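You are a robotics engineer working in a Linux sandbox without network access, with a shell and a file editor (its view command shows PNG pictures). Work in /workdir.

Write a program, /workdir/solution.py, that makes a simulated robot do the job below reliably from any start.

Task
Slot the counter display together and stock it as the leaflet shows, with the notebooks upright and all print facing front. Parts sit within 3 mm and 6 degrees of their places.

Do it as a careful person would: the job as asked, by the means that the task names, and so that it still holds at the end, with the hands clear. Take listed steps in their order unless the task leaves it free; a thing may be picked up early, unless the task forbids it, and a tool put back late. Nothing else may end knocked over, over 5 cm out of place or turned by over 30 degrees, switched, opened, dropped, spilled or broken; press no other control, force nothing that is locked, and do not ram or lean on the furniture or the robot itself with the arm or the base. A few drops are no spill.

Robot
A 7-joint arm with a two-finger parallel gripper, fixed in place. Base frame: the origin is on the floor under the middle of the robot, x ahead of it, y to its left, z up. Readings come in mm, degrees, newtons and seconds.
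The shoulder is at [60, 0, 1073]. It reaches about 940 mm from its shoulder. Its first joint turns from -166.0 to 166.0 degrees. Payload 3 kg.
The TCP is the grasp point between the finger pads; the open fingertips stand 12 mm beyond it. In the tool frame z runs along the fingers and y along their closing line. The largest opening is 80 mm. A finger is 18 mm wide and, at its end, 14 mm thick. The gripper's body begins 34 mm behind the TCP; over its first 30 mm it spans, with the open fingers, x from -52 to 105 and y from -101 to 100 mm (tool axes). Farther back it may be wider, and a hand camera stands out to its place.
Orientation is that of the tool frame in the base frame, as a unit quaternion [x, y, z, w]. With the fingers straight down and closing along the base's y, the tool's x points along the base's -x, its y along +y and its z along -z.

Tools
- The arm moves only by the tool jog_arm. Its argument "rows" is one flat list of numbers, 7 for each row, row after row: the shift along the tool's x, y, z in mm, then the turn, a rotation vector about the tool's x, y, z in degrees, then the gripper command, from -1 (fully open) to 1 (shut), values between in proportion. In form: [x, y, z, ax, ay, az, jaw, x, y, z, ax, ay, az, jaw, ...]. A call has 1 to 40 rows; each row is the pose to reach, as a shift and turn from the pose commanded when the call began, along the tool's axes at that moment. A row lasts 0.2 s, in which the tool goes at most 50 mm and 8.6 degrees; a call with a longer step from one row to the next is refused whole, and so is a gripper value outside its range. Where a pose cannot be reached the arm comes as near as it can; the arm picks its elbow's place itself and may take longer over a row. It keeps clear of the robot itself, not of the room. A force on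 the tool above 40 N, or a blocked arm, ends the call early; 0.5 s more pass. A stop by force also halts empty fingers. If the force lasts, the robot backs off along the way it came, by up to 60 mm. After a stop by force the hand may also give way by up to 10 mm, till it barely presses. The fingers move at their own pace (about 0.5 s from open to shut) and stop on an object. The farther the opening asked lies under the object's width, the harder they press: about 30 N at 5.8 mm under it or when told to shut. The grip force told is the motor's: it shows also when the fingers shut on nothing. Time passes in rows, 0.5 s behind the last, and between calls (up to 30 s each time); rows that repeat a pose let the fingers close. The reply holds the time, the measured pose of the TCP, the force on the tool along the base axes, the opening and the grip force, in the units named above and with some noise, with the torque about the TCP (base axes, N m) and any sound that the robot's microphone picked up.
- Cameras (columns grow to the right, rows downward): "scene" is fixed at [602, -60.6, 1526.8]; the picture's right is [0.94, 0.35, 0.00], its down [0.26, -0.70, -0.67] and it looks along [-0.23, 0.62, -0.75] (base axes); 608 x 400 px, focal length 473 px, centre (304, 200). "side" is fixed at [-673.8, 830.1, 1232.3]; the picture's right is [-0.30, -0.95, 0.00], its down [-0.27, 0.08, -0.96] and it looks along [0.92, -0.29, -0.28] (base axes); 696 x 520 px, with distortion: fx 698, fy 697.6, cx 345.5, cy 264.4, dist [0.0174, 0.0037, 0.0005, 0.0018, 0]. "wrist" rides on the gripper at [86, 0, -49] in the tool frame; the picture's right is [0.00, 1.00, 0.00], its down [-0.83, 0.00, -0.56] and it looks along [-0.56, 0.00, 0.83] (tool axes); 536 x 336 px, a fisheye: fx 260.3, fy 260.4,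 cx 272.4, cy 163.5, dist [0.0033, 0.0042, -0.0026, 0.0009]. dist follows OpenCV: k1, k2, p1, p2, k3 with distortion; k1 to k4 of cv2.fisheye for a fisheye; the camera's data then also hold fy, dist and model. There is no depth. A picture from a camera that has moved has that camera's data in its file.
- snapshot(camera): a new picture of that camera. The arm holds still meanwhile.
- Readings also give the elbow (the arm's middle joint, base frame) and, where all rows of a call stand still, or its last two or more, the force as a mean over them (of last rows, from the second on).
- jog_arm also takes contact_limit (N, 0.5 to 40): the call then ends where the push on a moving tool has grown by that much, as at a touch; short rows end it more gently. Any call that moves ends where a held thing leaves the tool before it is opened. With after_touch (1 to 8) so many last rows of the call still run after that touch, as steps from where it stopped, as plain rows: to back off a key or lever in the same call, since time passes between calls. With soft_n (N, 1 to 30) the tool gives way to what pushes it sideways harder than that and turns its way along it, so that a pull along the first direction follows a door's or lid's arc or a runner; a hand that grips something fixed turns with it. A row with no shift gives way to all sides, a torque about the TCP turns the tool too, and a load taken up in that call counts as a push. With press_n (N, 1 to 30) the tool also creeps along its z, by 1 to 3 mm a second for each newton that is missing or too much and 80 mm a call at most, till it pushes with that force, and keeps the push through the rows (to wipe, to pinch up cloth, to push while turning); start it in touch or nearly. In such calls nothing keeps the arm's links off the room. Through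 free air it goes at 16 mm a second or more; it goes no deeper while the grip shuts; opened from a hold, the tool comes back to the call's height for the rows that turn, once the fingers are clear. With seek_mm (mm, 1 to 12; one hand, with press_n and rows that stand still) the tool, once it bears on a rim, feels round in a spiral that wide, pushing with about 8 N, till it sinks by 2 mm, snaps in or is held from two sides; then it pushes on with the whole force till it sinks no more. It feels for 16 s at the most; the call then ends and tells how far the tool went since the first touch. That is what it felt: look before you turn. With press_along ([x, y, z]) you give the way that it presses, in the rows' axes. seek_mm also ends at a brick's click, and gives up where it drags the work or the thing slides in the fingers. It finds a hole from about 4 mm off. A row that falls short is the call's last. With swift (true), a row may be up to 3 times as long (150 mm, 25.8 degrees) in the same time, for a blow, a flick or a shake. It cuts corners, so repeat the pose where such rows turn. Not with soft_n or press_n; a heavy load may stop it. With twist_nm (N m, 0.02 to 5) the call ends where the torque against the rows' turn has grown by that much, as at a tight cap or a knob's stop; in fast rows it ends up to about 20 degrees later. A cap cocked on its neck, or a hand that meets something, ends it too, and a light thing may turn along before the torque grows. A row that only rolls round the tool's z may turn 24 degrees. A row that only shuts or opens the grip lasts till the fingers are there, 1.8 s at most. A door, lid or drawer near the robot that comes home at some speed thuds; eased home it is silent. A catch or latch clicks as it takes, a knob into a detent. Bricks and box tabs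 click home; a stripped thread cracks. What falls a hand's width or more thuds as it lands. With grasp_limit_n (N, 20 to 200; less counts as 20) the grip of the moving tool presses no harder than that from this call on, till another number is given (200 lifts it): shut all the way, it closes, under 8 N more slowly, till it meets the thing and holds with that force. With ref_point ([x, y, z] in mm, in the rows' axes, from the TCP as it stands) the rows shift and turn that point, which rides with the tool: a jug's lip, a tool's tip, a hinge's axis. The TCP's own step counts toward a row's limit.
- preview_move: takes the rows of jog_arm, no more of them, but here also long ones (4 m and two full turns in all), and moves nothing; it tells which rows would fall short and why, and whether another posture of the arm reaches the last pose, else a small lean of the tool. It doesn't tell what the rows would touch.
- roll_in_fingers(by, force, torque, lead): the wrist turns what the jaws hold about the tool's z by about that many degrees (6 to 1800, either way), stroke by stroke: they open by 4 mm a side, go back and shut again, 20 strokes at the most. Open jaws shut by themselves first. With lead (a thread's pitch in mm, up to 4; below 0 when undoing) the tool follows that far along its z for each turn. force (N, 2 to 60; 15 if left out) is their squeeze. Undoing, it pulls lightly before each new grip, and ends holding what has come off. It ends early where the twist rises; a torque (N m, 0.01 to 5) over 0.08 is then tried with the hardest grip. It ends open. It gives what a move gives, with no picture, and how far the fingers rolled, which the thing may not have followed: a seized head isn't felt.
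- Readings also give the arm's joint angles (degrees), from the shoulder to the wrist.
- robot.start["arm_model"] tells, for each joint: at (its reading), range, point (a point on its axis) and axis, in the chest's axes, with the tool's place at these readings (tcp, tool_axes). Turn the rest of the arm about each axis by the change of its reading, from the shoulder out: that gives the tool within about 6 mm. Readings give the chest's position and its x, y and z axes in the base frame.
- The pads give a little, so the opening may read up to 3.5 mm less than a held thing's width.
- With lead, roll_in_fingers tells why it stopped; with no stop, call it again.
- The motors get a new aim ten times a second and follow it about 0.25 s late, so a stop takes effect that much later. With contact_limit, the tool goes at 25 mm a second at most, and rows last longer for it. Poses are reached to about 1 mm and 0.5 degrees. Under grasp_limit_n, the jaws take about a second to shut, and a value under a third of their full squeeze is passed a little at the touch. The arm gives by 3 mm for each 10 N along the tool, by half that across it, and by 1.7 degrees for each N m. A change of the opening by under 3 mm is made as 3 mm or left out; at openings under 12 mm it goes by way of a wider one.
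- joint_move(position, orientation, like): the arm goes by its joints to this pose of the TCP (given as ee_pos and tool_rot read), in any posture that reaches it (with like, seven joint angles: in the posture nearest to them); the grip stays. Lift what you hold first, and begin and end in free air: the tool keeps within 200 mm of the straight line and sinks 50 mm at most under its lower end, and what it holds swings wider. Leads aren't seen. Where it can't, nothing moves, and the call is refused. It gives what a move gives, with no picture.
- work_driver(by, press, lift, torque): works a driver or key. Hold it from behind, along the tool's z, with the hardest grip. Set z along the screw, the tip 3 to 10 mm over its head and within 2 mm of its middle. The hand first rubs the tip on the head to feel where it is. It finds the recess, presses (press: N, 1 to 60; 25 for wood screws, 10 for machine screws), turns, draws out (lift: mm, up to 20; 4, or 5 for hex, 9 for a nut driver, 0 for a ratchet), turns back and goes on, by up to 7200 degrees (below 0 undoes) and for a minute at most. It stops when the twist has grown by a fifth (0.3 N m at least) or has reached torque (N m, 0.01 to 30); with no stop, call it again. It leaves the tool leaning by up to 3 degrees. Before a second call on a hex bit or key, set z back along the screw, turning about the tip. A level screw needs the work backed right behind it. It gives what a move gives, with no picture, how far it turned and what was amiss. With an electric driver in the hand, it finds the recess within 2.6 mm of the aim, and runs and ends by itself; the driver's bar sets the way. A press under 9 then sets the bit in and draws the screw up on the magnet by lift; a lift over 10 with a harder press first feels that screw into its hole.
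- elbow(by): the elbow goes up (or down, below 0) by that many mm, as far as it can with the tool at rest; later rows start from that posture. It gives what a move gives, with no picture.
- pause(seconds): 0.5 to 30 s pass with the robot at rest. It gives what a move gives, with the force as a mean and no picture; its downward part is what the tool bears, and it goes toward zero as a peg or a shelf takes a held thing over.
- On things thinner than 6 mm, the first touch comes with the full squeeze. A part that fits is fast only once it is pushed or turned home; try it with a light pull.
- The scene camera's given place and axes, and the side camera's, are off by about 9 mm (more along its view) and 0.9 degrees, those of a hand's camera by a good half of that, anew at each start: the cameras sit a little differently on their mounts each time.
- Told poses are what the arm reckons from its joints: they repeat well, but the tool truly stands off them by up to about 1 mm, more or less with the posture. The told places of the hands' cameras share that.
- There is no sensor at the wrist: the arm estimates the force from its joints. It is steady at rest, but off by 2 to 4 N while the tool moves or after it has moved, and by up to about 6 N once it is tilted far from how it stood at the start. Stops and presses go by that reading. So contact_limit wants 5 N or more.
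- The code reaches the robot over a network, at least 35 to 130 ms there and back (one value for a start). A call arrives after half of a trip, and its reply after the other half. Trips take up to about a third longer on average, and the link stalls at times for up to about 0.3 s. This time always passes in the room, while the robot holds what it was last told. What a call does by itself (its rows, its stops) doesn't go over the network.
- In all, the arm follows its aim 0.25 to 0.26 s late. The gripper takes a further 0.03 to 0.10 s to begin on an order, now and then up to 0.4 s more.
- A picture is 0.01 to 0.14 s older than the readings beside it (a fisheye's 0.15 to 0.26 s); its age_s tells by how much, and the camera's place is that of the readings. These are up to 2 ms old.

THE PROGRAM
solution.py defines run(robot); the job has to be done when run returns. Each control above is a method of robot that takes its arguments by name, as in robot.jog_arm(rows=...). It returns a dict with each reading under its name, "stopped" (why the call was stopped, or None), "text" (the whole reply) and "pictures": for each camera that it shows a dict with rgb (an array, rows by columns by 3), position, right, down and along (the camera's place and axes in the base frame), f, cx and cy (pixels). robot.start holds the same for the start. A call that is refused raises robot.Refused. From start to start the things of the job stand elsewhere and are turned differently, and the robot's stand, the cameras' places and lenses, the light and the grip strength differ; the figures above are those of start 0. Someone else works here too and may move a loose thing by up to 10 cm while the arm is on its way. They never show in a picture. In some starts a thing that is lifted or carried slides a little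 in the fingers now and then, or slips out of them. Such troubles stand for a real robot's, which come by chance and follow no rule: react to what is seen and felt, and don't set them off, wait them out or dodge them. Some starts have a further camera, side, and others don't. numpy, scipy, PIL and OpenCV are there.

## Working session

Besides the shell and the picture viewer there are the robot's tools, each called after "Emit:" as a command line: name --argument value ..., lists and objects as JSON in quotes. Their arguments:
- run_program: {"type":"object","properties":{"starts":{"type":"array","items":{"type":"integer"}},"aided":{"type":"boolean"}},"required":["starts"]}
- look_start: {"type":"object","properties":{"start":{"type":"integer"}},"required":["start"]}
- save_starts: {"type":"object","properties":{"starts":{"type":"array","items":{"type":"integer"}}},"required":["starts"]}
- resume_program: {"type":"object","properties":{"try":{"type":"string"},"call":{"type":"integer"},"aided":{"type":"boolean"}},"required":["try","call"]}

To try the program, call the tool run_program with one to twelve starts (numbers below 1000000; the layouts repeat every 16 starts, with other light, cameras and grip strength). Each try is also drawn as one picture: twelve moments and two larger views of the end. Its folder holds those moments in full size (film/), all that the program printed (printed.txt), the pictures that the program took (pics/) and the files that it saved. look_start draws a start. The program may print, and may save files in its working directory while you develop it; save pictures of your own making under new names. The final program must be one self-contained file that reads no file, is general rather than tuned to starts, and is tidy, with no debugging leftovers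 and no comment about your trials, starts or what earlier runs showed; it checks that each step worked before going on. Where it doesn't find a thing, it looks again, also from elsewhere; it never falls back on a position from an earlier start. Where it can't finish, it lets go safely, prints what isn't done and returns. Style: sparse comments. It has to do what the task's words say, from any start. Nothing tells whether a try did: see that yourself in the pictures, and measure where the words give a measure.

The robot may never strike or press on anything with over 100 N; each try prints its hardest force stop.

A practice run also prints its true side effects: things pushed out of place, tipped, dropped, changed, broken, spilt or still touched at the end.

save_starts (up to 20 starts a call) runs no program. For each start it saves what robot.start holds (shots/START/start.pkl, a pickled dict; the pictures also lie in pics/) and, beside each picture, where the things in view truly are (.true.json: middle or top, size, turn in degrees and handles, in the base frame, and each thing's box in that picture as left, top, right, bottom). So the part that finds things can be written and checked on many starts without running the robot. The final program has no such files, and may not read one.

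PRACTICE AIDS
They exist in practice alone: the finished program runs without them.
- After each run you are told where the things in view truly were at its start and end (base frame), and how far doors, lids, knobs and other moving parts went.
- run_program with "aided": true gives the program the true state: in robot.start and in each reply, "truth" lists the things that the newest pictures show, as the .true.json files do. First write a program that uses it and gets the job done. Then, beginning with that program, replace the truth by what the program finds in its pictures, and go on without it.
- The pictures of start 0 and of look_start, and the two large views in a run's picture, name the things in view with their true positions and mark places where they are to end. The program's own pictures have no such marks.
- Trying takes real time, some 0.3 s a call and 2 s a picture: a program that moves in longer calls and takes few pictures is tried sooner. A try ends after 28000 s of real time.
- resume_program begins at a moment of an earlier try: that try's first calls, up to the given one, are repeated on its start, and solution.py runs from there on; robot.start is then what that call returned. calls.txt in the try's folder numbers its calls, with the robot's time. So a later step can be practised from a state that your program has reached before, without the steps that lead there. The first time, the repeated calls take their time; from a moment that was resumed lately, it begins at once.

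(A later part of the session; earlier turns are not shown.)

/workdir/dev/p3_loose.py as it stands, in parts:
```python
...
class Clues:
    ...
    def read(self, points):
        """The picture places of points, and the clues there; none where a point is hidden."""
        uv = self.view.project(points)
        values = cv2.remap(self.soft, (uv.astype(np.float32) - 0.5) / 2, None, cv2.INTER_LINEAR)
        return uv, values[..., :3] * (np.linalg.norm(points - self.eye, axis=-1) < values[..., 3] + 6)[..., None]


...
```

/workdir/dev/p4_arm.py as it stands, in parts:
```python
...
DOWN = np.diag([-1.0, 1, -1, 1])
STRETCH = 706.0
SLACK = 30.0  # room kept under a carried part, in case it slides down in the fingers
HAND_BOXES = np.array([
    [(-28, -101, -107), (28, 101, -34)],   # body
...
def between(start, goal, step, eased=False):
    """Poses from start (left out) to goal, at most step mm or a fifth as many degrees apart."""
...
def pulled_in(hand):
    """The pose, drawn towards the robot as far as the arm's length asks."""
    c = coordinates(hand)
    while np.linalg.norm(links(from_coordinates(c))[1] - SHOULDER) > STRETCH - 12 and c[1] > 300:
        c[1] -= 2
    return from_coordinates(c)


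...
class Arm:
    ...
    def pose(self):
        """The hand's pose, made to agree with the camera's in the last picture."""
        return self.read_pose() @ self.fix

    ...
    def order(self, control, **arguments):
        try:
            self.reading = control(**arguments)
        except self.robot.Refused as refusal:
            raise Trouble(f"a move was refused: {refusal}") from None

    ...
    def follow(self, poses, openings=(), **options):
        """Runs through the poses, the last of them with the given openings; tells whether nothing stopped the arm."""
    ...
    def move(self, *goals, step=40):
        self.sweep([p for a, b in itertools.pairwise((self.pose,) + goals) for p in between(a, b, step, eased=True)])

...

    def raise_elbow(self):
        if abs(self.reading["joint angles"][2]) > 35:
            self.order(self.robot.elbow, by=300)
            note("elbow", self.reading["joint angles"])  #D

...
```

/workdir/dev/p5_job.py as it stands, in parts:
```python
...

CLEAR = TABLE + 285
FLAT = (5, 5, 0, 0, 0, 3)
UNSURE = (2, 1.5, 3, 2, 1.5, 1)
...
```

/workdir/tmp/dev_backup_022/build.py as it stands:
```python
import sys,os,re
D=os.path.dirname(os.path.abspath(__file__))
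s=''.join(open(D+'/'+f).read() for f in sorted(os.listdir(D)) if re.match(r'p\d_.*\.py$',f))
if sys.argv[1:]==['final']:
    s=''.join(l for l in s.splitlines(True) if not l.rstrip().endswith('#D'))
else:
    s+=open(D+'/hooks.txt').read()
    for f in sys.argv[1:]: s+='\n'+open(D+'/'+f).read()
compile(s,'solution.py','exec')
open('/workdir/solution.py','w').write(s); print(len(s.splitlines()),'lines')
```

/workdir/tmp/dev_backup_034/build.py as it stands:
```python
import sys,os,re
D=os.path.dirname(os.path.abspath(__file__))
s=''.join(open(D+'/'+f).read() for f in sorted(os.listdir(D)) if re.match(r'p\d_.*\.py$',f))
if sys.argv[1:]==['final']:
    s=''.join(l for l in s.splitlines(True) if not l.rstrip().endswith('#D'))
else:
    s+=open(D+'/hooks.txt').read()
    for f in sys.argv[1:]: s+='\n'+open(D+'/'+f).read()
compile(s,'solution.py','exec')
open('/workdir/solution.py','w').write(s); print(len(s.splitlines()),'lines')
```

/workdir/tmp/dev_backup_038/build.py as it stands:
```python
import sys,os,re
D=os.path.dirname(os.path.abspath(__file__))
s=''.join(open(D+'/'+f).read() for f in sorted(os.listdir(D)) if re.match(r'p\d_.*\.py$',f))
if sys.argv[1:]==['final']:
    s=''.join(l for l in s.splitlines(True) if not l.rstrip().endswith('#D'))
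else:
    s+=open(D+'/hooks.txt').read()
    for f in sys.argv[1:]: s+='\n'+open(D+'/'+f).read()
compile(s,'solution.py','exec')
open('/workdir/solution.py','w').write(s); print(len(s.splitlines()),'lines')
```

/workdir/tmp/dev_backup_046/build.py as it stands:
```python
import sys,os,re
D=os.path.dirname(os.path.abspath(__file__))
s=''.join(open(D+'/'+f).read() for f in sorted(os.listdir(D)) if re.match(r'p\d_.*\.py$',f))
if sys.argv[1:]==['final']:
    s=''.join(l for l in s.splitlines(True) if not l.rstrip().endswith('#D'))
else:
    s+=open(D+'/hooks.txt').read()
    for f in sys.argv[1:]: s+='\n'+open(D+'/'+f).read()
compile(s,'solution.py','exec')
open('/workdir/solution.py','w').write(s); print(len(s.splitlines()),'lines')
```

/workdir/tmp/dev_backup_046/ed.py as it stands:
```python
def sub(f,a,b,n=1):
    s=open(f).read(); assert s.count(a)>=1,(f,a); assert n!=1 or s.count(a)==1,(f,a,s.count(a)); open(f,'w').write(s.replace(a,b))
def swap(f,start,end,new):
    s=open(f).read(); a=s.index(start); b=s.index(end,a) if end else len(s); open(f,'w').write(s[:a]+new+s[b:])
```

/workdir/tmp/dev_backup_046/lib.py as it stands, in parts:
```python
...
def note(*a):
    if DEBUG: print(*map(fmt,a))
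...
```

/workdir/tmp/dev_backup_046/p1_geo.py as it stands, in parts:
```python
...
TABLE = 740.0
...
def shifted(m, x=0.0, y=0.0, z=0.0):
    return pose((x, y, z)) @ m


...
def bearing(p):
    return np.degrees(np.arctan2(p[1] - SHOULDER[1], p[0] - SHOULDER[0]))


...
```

```bash
cd /workdir/runs/051_start126 && grep -vE '^(track|way|travel|fit |choose)' notes.txt | head -90 | cut -c1-200
```

```text
look 0 call 1 t 1771.30 [339.04 737.34 1045.74]
===== medium cross board 1771.30
look 1 call 5 t 1782.10 [239.19 725.67 1045.58]
TRUTH 1 board holder off [6.00 1.20 0.00] tilt 0; tall cross board off [6.30 2.10 0.10] tilt 4; header off [5.80 3.00 0.20] tilt 1
look 2 call 8 t 1786.70 [293.94 632.49 1045.26]
look 3 call 11 t 1791.40 [397.90 664.63 1045.12]
look 4 call 14 t 1796.00 [339.09 738.32 1045.41]
loose 1.45 0.94 [-0.00 0.84 0.55] [307.46 718.24 783.84]
elbow [55.40 -3.10 -48.00 118.60 17.40 79.60 46.90]
look 5 call 19 t 1815.00 [531.52 117.48 1080.16]
TRUTH 5 tall cross board off [0.20 -1.30 -0.10] tilt 4; header off [0.10 -0.00 -0.30] tilt 1
look 6 call 22 t 1821.80 [282.55 362.90 1079.57]
look 7 call 24 t 1824.70 [104.68 539.24 1080.67]
TRUTH 7 board holder off [-0.20 -2.10 0.00] tilt 0
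edge [-0.00 0.00 0.00 0.00 0.00 -0.02] 344.03 135.09
plan push [-0.00 0.84 0.55] [307.46 718.24 785.34] [-33.59 29.94 0.00]
look 8 call 28 t 1840.70 [390.02 621.63 1075.47]
look 9 call 30 t 1844.50 [390.07 621.98 822.07]
close 0.87
look 10 call 35 t 1862.10 [187.13 746.62 1044.32]
look 11 call 38 t 1867.00 [252.95 676.51 1045.72]
look 12 call 41 t 1871.70 [347.22 702.01 1045.13]
look 13 call 44 t 1876.50 [282.56 758.29 1044.05]
expected 0.93 [2.27 -1.59 -1.27 0.45 -0.14 -0.27]
plan regrasp [-0.00 0.84 0.54] [272.22 749.60 784.56] 
look 14 call 48 t 1891.30 [197.11 801.06 1075.54]
look 15 call 50 t 1895.00 [197.03 799.84 804.35]
close 0.93
taken [0.70 -0.36 0.80 0.21 0.12 0.14] 22.00 [94.30 64.60 -19.00 71.90 -12.40 19.50 -37.50]
look 16 call 58 t 1920.60 [644.13 -79.73 993.80]
down [0.22 5.38 0.45 -0.02 0.21 -0.08] [1.00 0.70 0.90]
elbow [108.90 12.00 -106.30 125.80 22.60 59.70 77.30]
look 17 call 66 t 1937.20 [576.14 68.56 1045.95]
elbow [139.00 14.60 -142.80 133.90 9.60 66.10 -7.60]
look 18 call 70 t 1943.00 [505.00 -14.86 1045.29]
elbow [127.70 4.60 -137.30 126.90 -5.80 56.10 -89.80]
look 19 call 74 t 1948.60 [569.83 -101.10 1044.62]
elbow [133.00 -4.70 -134.60 120.50 -5.50 48.90 -171.50]
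look 20 call 78 t 1954.30 [639.48 -24.27 1044.63]
expected 0.69 [0.49 -0.15 0.19 -1.22 0.07 -0.01]
loose 1.25 0.69 [-0.00 1.00 0.00] [580.16 -17.52 742.00]
plan scoop [-0.00 1.00 0.00] [580.16 -17.52 742.00] 
elbow [153.80 13.60 -162.40 136.70 33.00 46.10 -164.80]
look 21 call 83 t 1970.00 [567.51 -31.50 1074.68]
look 22 call 85 t 1974.70 [566.53 -30.11 790.53]
TRUTH 22 tall cross board off [-2.40 3.20 0.10] tilt 4; header off [-2.40 2.50 0.40] tilt 1
close 0.57
scoop [134.00 -31.50 -139.40 141.00 30.10 0.70 -177.50] [250.10 -120.20 1310.00] [263.74 -14.13 1328.38] 507.73
taken [-0.07 -0.10 -0.06 -0.00 -0.00 0.00] 21.50 [142.70 -31.60 -144.10 137.00 31.60 2.00 -174.70]
look 23 call 92 t 1998.10 [703.49 123.77 848.91]
stop stopped in row 32: the force on the tool changed by as much as was asked; the commanded pose now lies on the row's line, as far along as the tool got [702.60 124.90 795.30] [-0.60 -0.50 0.10]
stop stopped in row 4: the force on the tool changed by as much as was asked; the commanded pose now lies on the row's line, as far along as the tool got [702.90 124.90 795.30] [-1.00 -1.10 -0.50]
down [-0.33 0.27 -1.73 0.16 -0.14 0.01] [-1.00 -1.10 -0.50]
elbow [155.40 -27.00 -131.30 96.30 -13.40 65.00 100.40]
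look 24 call 101 t 2019.20 [679.90 206.59 1045.42]
elbow [142.20 -18.10 -126.10 106.00 -14.30 71.70 10.20]
look 25 call 105 t 2025.10 [629.89 111.97 1044.61]
elbow [150.10 -25.00 -137.90 95.30 -26.60 68.50 -76.10]
look 26 call 109 t 2031.10 [712.18 40.49 1044.67]
elbow [158.50 -32.50 -139.00 87.10 -24.70 61.20 -161.60]
look 27 call 113 t 2037.30 [761.91 131.73 1045.35]
expected 0.89 [-0.57 1.35 -1.01 0.57 0.08 0.11]
plan ready None [-0.00 0.00 1.00]
elbow [149.70 -18.40 -133.90 100.10 -14.10 67.40 -0.20]
look 28 call 119 t 2048.30 [676.35 115.21 1075.22]
look 29 call 121 t 2051.80 [674.81 114.45 835.81]
close 0.85
taken [-0.51 0.62 0.40 0.13 0.35 -0.02] 22.20 [145.10 -50.60 -130.70 106.60 -51.90 48.00 21.50]
look 30 call 128 t 2067.90 [285.06 433.18 985.58]
TRUTH 30 board holder off [-2.60 1.10 0.00] tilt 0
look 31 call 130 t 2069.60 [284.47 434.39 956.79]
hover [5.96 -2.96 126.19 0.01 0.22 0.30]
stop stopped in row 30: the force on the tool changed by as much as was asked; the commanded pose now lies on the row's line, as far along as the tool got [284.10 434.60 916.50] [1.00 0.90 1.40]
stop stopped in row 3: the force on the tool changed by as much as was asked; the commanded pose now lies on the row's line, as far along as the tool got [283.60 434.80 916.20] [1.30 -0.30 1.80]
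slide 0.99 3.60
stepped [6.11 0.10 60.00] [2.00 0.00 1.80]
stop stopped in row 5: the force on the tool changed by as much as was asked; the commanded pose now lies on the row's line, as far along as the tool got [290.10 436.20 831.10] [0.50 -0.50 1.00]
insert [-0.00 0.00] [-0.25 -0.17 -0.60] [0.01 0.22 0.30] [0.50 -0.50 1.00]
stop out of reach [272.70 457.70 885.20] [1.30 0.80 0.10]
elbow [163.70 -76.90 -91.50 130.20 -81.30 80.20 71.40]
trouble the arm fell short
===== medium cross board 2102.90
stop out of reach [269.40 460.80 910.70] [0.50 -0.50 1.40]
elbow [163.70 -65.70 -91.50 130.10 -72.30 73.30 69.90]
trouble the arm fell short
===== medium cross board 2105.00
stop out of reach [265.00 466.50 935.40] [0.60 -1.60 0.20]
elbow [163.90 -51.70 -92.20 130.00 -60.40 64.80 65.40]
trouble the arm fell short
===== medium cross board 2107.20
```

```bash
cd /workdir/runs && grep -E '^(elbow|trouble|=====|stop out|taken)' 051_start126/notes.txt | sed -n 18,70p | cut -c1-160; python - <<'E'
import glob,re
n=0
for f in sorted(glob.glob('/workdir/runs/0[2345]*/notes.txt')):
    L=open(f).read(); n+=1
    J=[list(map(float,m.split())) for m in re.findall(r'^elbow \[(.*)\]',L,re.M)]
    k=sum(abs(j[2])>90 for j in J)
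    if k or 'fell short' in L: print(f.split('/')[3],len(J),k,L.count('fell short'),'drop' if 'slipped' in L else '')
print(n)
E
grep -l "fell short" 04[168]_*/printed.txt
```

```text
trouble the arm fell short
===== medium cross board 2102.90
stop out of reach [269.40 460.80 910.70] [0.50 -0.50 1.40]
elbow [163.70 -65.70 -91.50 130.10 -72.30 73.30 69.90]
trouble the arm fell short
===== medium cross board 2105.00
stop out of reach [265.00 466.50 935.40] [0.60 -1.60 0.20]
elbow [163.90 -51.70 -92.20 130.00 -60.40 64.80 65.40]
trouble the arm fell short
===== medium cross board 2107.20
stop out of reach [258.20 475.20 961.00] [0.20 0.00 0.70]
elbow [163.70 -38.50 -92.20 129.90 -47.30 57.90 59.10]
trouble the arm fell short
===== medium cross board 2109.50
stop out of reach [248.60 485.90 986.60] [0.60 -0.40 0.10]
elbow [163.60 -25.40 -91.70 129.00 -32.30 53.80 50.70]
trouble the arm fell short
===== medium cross board 2111.80
===== tall cross board 2114.00
taken [0.22 0.74 -0.02 0.33 -0.18 -0.25] 22.00 [75.50 58.00 -27.70 73.60 72.90 66.70 -117.50]
elbow [66.90 38.90 -14.50 63.50 25.80 77.80 -87.40]
taken [0.22 -0.82 -0.56 -0.25 -0.20 -0.01] 21.80 [65.90 52.30 -9.80 75.40 29.50 53.30 -95.60]
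===== divider 2201.90
elbow [81.50 -14.50 -49.90 128.30 -12.20 61.90 -107.50]
taken [-0.18 -0.35 0.40 -0.11 -0.00 0.07] 22.20 [72.90 20.20 -41.00 137.40 26.90 30.10 -136.10]
===== green notebook 2259.60
elbow [88.20 -6.50 -48.30 122.90 -5.30 61.50 -105.20]
taken [0.58 -0.61 0.06 -0.33 -0.05 -0.19] 21.60 [80.40 23.70 -39.90 131.40 27.80 33.40 -126.70]
===== red notebook 2318.90
elbow [64.50 16.20 -37.80 100.70 10.40 66.60 -122.40]
taken [0.14 -0.23 -0.01 -0.22 0.14 -0.03] 22.00 [59.60 35.80 -31.10 108.80 26.40 42.90 -132.60]
===== blue notebook 2379.40
elbow [75.60 5.10 -49.30 113.70 4.60 62.90 -122.00]
taken [-0.47 0.01 -0.28 -0.18 -0.12 0.10] 21.70 [66.90 28.40 -39.20 122.10 28.40 38.90 -137.90]
===== black notebook 2436.80
elbow [83.60 8.70 -45.10 110.00 6.90 63.90 -110.70]
taken [-0.44 -0.15 -0.15 -0.11 0.31 -0.11] 21.90 [76.50 30.10 -36.60 118.30 28.20 40.50 -124.50]
===== header 2494.20
taken [-0.15 0.88 0.50 0.04 0.13 -0.21] 21.70 [77.30 48.70 -19.40 62.80 15.50 70.70 -78.80]
022_start5 12 4 0 
022_start9 9 2 0 drop
038_start132 7 0 9 drop
039_start132 5 0 1 drop
039_start138 2 0 1 drop
040_start147 1 0 1 drop
051_start126 22 15 5 
101
```

```bash
cd /workdir/dev && python - <<'E'
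from ed import *
sub('p4_arm.py','''    def raise_elbow(self):
        if abs(self.reading["joint angles"][2]) > 35:
''','''    def turn_shoulder_back(self):
        """Leaves a posture in which the first and third joints face backwards and so run into their limits."""
        here = self.pose
        self.move(pulled_in(shifted(here, z=80)))
        first, _, third, fourth, _, sixth, seventh = self.reading["joint angles"]
        with contextlib.suppress(Trouble):
            self.order(self.robot.joint_move, position=self.reading["ee_pos"], orientation=self.reading["tool_rot"],
                       like=[float(bearing(here[:3, 3])), 10, 0, fourth, 0, sixth, seventh])
        note("shoulder", first, third, self.reading["joint angles"], self.reading["text"][:200])  #D
        self.move(here)

    def raise_elbow(self):
        if abs(self.reading["joint angles"][2]) > 90 and not self.held and self.pose[2, 3] > CLEAR:
            self.turn_shoulder_back()
        if abs(self.reading["joint angles"][2]) > 35:
''')
sub('p5_job.py','CLEAR = TABLE + 285\n','')
sub('p4_arm.py','STRETCH = 706.0\n','STRETCH = 706.0\nCLEAR = TABLE + 285\n')
E
grep -n "look 16" /workdir/runs/051_start126/notes.txt; sed -n 755,770p /workdir/runs/051_start126/calls.txt; head -20 p1_geo.py
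```

```text
46:look 16 call 58 t 1920.60 [644.13 -79.73 993.80]
755 1911.8 s jog_arm
756 1918.2 s jog_arm
757 1920.6 s jog_arm
758 1920.7 s snapshot
759 1924.0 s jog_arm
760 1927.2 s jog_arm
761 1928.6 s jog_arm
762 1930.4 s jog_arm
763 1933.9 s jog_arm
764 1936.3 s jog_arm
765 1937.2 s elbow
766 1937.3 s snapshot
767 1938.3 s jog_arm
768 1941.9 s jog_arm
769 1943.0 s elbow
770 1943.1 s snapshot
"""Slots the counter display together and stocks it, guided by the wrist camera.

Lengths are mm and angles degrees. A part's own frame has x along its width, y through
its thickness (print faces -y) and z up from its foot.
"""
import contextlib
import functools
import itertools

import cv2
import numpy as np
from scipy.ndimage import gaussian_filter1d
from scipy.spatial import ConvexHull, cKDTree
from scipy.spatial.transform import Rotation

TABLE = 740.0
SHOULDER = np.array([60.0, 0.0, 1073.0])

# Colours as they look beside the table's, which gives the white balance.
COLOURS = {
```

```bash
cd /workdir/dev && python - <<'E'
from ed import *
sub('p4_arm.py','        self.move(pulled_in(shifted(here, z=80)))\n','        self.follow(between(here, pulled_in(shifted(here, z=80)), 30))\n')
sub('p4_arm.py','        self.move(here)\n','        self.follow(between(self.pose, here, 30))\n')
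E
python mkres.py 051_start126 20 && python build.py resume.txt
```

```text
resume at call 77
2565 lines
```

Emit:
resume_program --try "051_start126" --call 777 --aided true

```text
start 126: the program ran to its end; ended at 2661 s after 302 calls; force stops 0; side effects: none; picture: runs/052_start126/film.png
truly, at the start (base frame, mm): display plinth middle [322.0, 447.0, 766.0], turned -139.0 degrees; side board middle [404.0, 233.0, 807.0], turned -34.0 degrees; side board middle [500.0, 168.0, 807.0], turned -34.0 degrees; low cross board middle [124.0, 641.0, 772.0], turned -50.0 degrees; medium cross board middle [166.0, 676.0, 785.0], turned -50.0 degrees; tall cross board middle [212.0, 715.0, 798.0], turned -50.0 degrees; divider middle [482.0, 246.0, 800.0], turned -34.0 degrees; display notebook middle [600.0, 318.0, 811.0], turned -34.0 degrees; display notebook middle [469.0, 328.0, 811.0], turned -34.0 degrees; display notebook middle [563.0, 264.0, 811.0], turned -34.0 degrees; display notebook middle [505.0, 382.0, 811.0], turned -34.0 degrees; header sign middle [259.0, 755.0, 870.0], turned -50.0 degrees; book holder middle [502.0, 275.0, 752.0], turned -34.0 degrees
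truly, at the end (base frame, mm): display plinth middle [322.0, 446.0, 766.0], turned -139.0 degrees; side board middle [381.0, 516.0, 807.0], turned -49.0 degrees; side board middle [245.0, 397.0, 807.0], turned -49.0 degrees; low cross board middle [302.0, 469.0, 786.0], turned 41.0 degrees; medium cross board middle [313.0, 456.0, 799.0], turned 41.0 degrees; tall cross board middle [324.0, 444.0, 812.0], turned -139.0 degrees; divider middle [313.0, 457.0, 834.0], turned -49.0 degrees; display notebook middle [341.0, 491.0, 825.0], turned -139.0 degrees; display notebook middle [275.0, 433.0, 825.0], turned -139.0 degrees; display notebook middle [352.0, 479.0, 855.0], turned -139.0 degrees; display notebook middle [285.0, 420.0, 855.0], turned -139.0 degrees; header sign middle [341.0, 424.0, 870.0], turned -139.0 degrees; board holder middle [311.0, 728.0, 760.0], turned -42.0 degrees
header end 302 calls 61 pictures 2660.80 s; real 792.37 cpu 61.33
```

```bash
cd /workdir/runs && grep -E '^(elbow|shoulder|trouble|=====|stop out|taken|plan|scoop)' 052_start126/notes.txt | head -30 | cut -c1-260; sed -n '/def turn_shoulder_back/,/def grip/p' /workdir/dev/p4_arm.py
```

```text
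===== medium cross board 1954.30
shoulder 131.20 -129.60 [4.90 -6.80 0.10 118.60 8.40 68.50 88.80] t: 1971.4
elbow [55.40 11.60 39.20 103.50 -23.00 87.70 -35.10]
plan scoop [0.00 1.00 0.00] [580.10 -17.66 742.00] 
scoop [-8.20 24.50 7.10 134.80 74.20 14.80 -208.80] [264.90 -19.10 1326.00] [263.52 -14.07 1328.56] 507.66
taken [0.07 -0.06 0.03 -0.00 0.00 0.00] 22.10 [-33.10 30.50 32.90 135.60 40.80 3.80 -181.80]
elbow [38.50 26.10 -24.40 88.80 19.80 68.60 80.50]
plan ready None [-0.00 0.00 1.00]
taken [0.23 -0.31 0.43 -0.12 -0.14 -0.05] 22.50 [24.10 39.30 -11.70 103.20 12.00 38.80 -14.10]
===== tall cross board 2154.80
taken [-0.25 -0.31 0.54 -0.19 -0.05 0.20] 21.80 [44.80 56.60 18.40 74.30 32.30 50.40 -104.40]
taken [0.84 -0.43 -0.06 -0.31 -0.22 -0.42] 22.30 [52.50 52.70 8.90 74.90 11.00 50.70 -87.00]
===== divider 2242.80
taken [-0.14 -0.07 0.10 -0.10 0.24 0.61] 22.00 [53.70 16.20 -23.20 138.20 14.50 27.80 -128.00]
===== green notebook 2299.50
taken [0.59 1.16 0.31 0.34 -0.00 -0.21] 22.10 [58.70 19.00 -19.20 132.40 12.70 30.00 -116.20]
===== red notebook 2358.00
taken [0.20 0.61 0.12 0.33 -0.01 -0.21] 22.20 [43.20 31.70 -13.30 110.10 11.40 39.20 -122.70]
===== blue notebook 2417.40
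taken [0.14 -0.19 -0.17 -0.03 -0.03 0.27] 22.00 [50.40 23.90 -22.60 122.90 15.40 35.80 -129.10]
===== black notebook 2473.80
taken [0.30 -0.34 0.33 -0.11 -0.20 -0.20] 22.10 [49.90 24.70 -9.50 119.30 6.40 36.60 -109.60]
===== header 2530.30
taken [-0.56 1.11 0.04 0.17 0.02 -0.03] 21.50 [59.80 46.80 9.40 64.30 -7.30 69.30 -70.00]
    def turn_shoulder_back(self):
        """Leaves a posture in which the first and third joints face backwards and so run into their limits."""
        here = self.pose
        self.follow(between(here, pulled_in(shifted(here, z=80)), 30))
        first, _, third, fourth, _, sixth, seventh = self.reading["joint angles"]
        with contextlib.suppress(Trouble):
            self.order(self.robot.joint_move, position=self.reading["ee_pos"], orientation=self.reading["tool_rot"],
                       like=[float(bearing(here[:3, 3])), 10, 0, fourth, 0, sixth, seventh])
        note("shoulder", first, third, self.reading["joint angles"], self.reading["text"][:200])  #D
        self.follow(between(self.pose, here, 30))

    def raise_elbow(self):
        if abs(self.reading["joint angles"][2]) > 90 and not self.held and self.pose[2, 3] > CLEAR:
            self.turn_shoulder_back()
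        if abs(self.reading["joint angles"][2]) > 35:
            self.order(self.robot.elbow, by=300)
            note("elbow", self.reading["joint angles"])  #D

    def grip(self, opening):
```

```bash
cd /workdir/dev && python - <<'E'
from ed import *
sub('p4_arm.py','first, _, third, fourth, _, sixth, seventh = self.reading["joint angles"]\n','fourth, _, sixth, seventh = self.reading["joint angles"][3:]\n')
sub('p4_arm.py','note("shoulder", first, third, self.reading["joint angles"], self.reading["text"][:200])','note("shoulder", self.reading["joint angles"])')
E
python mkres.py 039_start132 79 && python build.py resume.txt; head -3 /workdir/runs/039_start132/calls.txt; grep -n "look 79 " /workdir/runs/039_start132/notes.txt; sed -n 375,378p /workdir/runs/039_start132/calls.txt
```

```text
resume at call 376
2565 lines
1 1.6 s jog_arm
2 3.3 s jog_arm
3 6.7 s jog_arm
358:look 79 call 377 t 874.00 [754.38 374.47 1044.70]
375 870.5 s jog_arm
376 874.0 s jog_arm
377 874.1 s snapshot
378 880.5 s jog_arm
```

Emit:
resume_program --try "039_start132" --call 376 --aided true

```text
start 132: the program ran to its end; ended at 1389 s after 219 calls; force stops 0; side effects: none; picture: runs/053_start132/film.png
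truly, at the start (base frame, mm): display plinth middle [352.0, 520.0, 766.0], turned -138.0 degrees; side board middle [506.0, 305.0, 807.0], turned -53.0 degrees; side board middle [576.0, 213.0, 807.0], turned -53.0 degrees; low cross board middle [83.0, 663.0, 772.0], turned -50.0 degrees; medium cross board middle [125.0, 698.0, 785.0], turned -50.0 degrees; tall cross board middle [171.0, 736.0, 798.0], turned -50.0 degrees; divider middle [585.0, 292.0, 800.0], turned -53.0 degrees; display notebook middle [719.0, 322.0, 811.0], turned -53.0 degrees; display notebook middle [599.0, 374.0, 811.0], turned -53.0 degrees; display notebook middle [668.0, 283.0, 811.0], turned -53.0 degrees; display notebook middle [651.0, 413.0, 811.0], turned -53.0 degrees; header sign middle [219.0, 776.0, 870.0], turned -50.0 degrees; book holder middle [613.0, 313.0, 752.0], turned -53.0 degrees
truly, at the end (base frame, mm): display plinth middle [386.0, 481.0, 766.0], turned -138.0 degrees; side board middle [444.0, 551.0, 807.0], turned -48.0 degrees; side board middle [310.0, 430.0, 807.0], turned -48.0 degrees; low cross board middle [366.0, 503.0, 786.0], turned -138.0 degrees; medium cross board middle [377.0, 491.0, 799.0], turned 42.0 degrees; tall cross board middle [389.0, 478.0, 812.0], turned 42.0 degrees; divider middle [377.0, 491.0, 835.0], turned -47.0 degrees; display notebook middle [404.0, 528.0, 825.0], turned -138.0 degrees; display notebook middle [337.0, 467.0, 825.0], turned -138.0 degrees; display notebook middle [416.0, 515.0, 855.0], turned -138.0 degrees; display notebook middle [348.0, 454.0, 855.0], turned -138.0 degrees; header sign middle [405.0, 459.0, 870.0], turned -138.0 degrees; book holder middle [614.0, 313.0, 752.0], turned -53.0 degrees
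truly, parts that move: light switch rocker turns from -7 (shut) to 7 (open) degrees: 7 at the start, 7 to 7 on the way, 7 at the end
header end 219 calls 48 pictures 1388.60 s; real 461.24 cpu 61.91
```

```bash
cd /workdir/runs && grep -E '^(shoulder|trouble|=====|stop out|taken|plan|scoop|drag|loose|expected|TRUTH)' 053_start132/notes.txt | head -24 | cut -c1-200; cd /workdir/dev && python build.py final && python lint.py && cp -r /workdir/dev /workdir/tmp/dev_backup_054 && cp /workdir/solution.py /workdir/tmp/solution_054.py
```

```text
===== green notebook 874.00
TRUTH 1 plinth off [-0.20 3.10 0.00] tilt 0; book holder off [3.60 -0.00 0.00] tilt 0; side board off [3.10 0.00 -0.00] tilt 0; low cross board off [-0.80 2.60 -0.00] tilt 1; medium cross board off [-
loose 1.37 0.85 [0.00 -0.42 0.91] [786.00 249.85 816.52]
TRUTH 11 board holder off [2.40 1.10 -0.00] tilt 0
plan make_way [-0.00 -0.42 0.91] [786.55 248.97 817.24] 
drag book holder [-68.37 -15.04] [-70.00 -90.00 23.00 180.00 -0.00 0.00] 10.00
drag None [-0.70 0.90 -1.60] 20.80
expected 0.19 [-3.48 -2.51 4.08 -1.64 1.63 -2.52]
loose 1.30 0.85 [-0.00 -0.13 0.99] [704.86 224.16 811.91]
plan ready None [-0.00 -0.13 0.99]
TRUTH 18 green notebook off [2.50 -0.70 -1.00] tilt 8; black notebook off [2.70 0.30 -0.50] tilt 0
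TRUTH 19 side board off [2.70 1.80 -0.00] tilt 0
taken [-0.49 -0.13 -0.37 -0.07 0.09 -0.38] 44.20 [18.80 43.10 1.50 85.00 -4.20 59.70 -105.30]
TRUTH 20 green notebook off [-0.70 0.90 -0.90] tilt 0
===== red notebook 1091.30
TRUTH 23 side board off [0.90 -0.00 -0.10] tilt 0
TRUTH 24 blue notebook off [1.40 -0.80 -0.50] tilt 0; red notebook off [1.40 -0.40 -0.50] tilt 0
taken [-0.66 -0.55 -0.41 -0.05 0.33 0.14] 44.00 [8.80 62.40 4.40 53.40 -4.20 64.50 -114.80]
===== blue notebook 1150.30
TRUTH 28 red notebook off [-0.80 2.60 -1.90] tilt 0
taken [-0.20 -0.53 0.84 -0.09 0.15 0.20] 44.20 [8.30 46.40 0.80 80.50 -0.80 53.30 -117.90]
TRUTH 30 blue notebook off [-0.20 1.20 -0.10] tilt 0
TRUTH 31 side board off [0.50 0.10 0.00] tilt 0; red notebook off [-1.30 0.10 -0.40] tilt 0
===== black notebook 1206.00
2404 lines
unused local candidates 585 {'layer'}
note 0 truth 0 open 0
long lines 0 132
```

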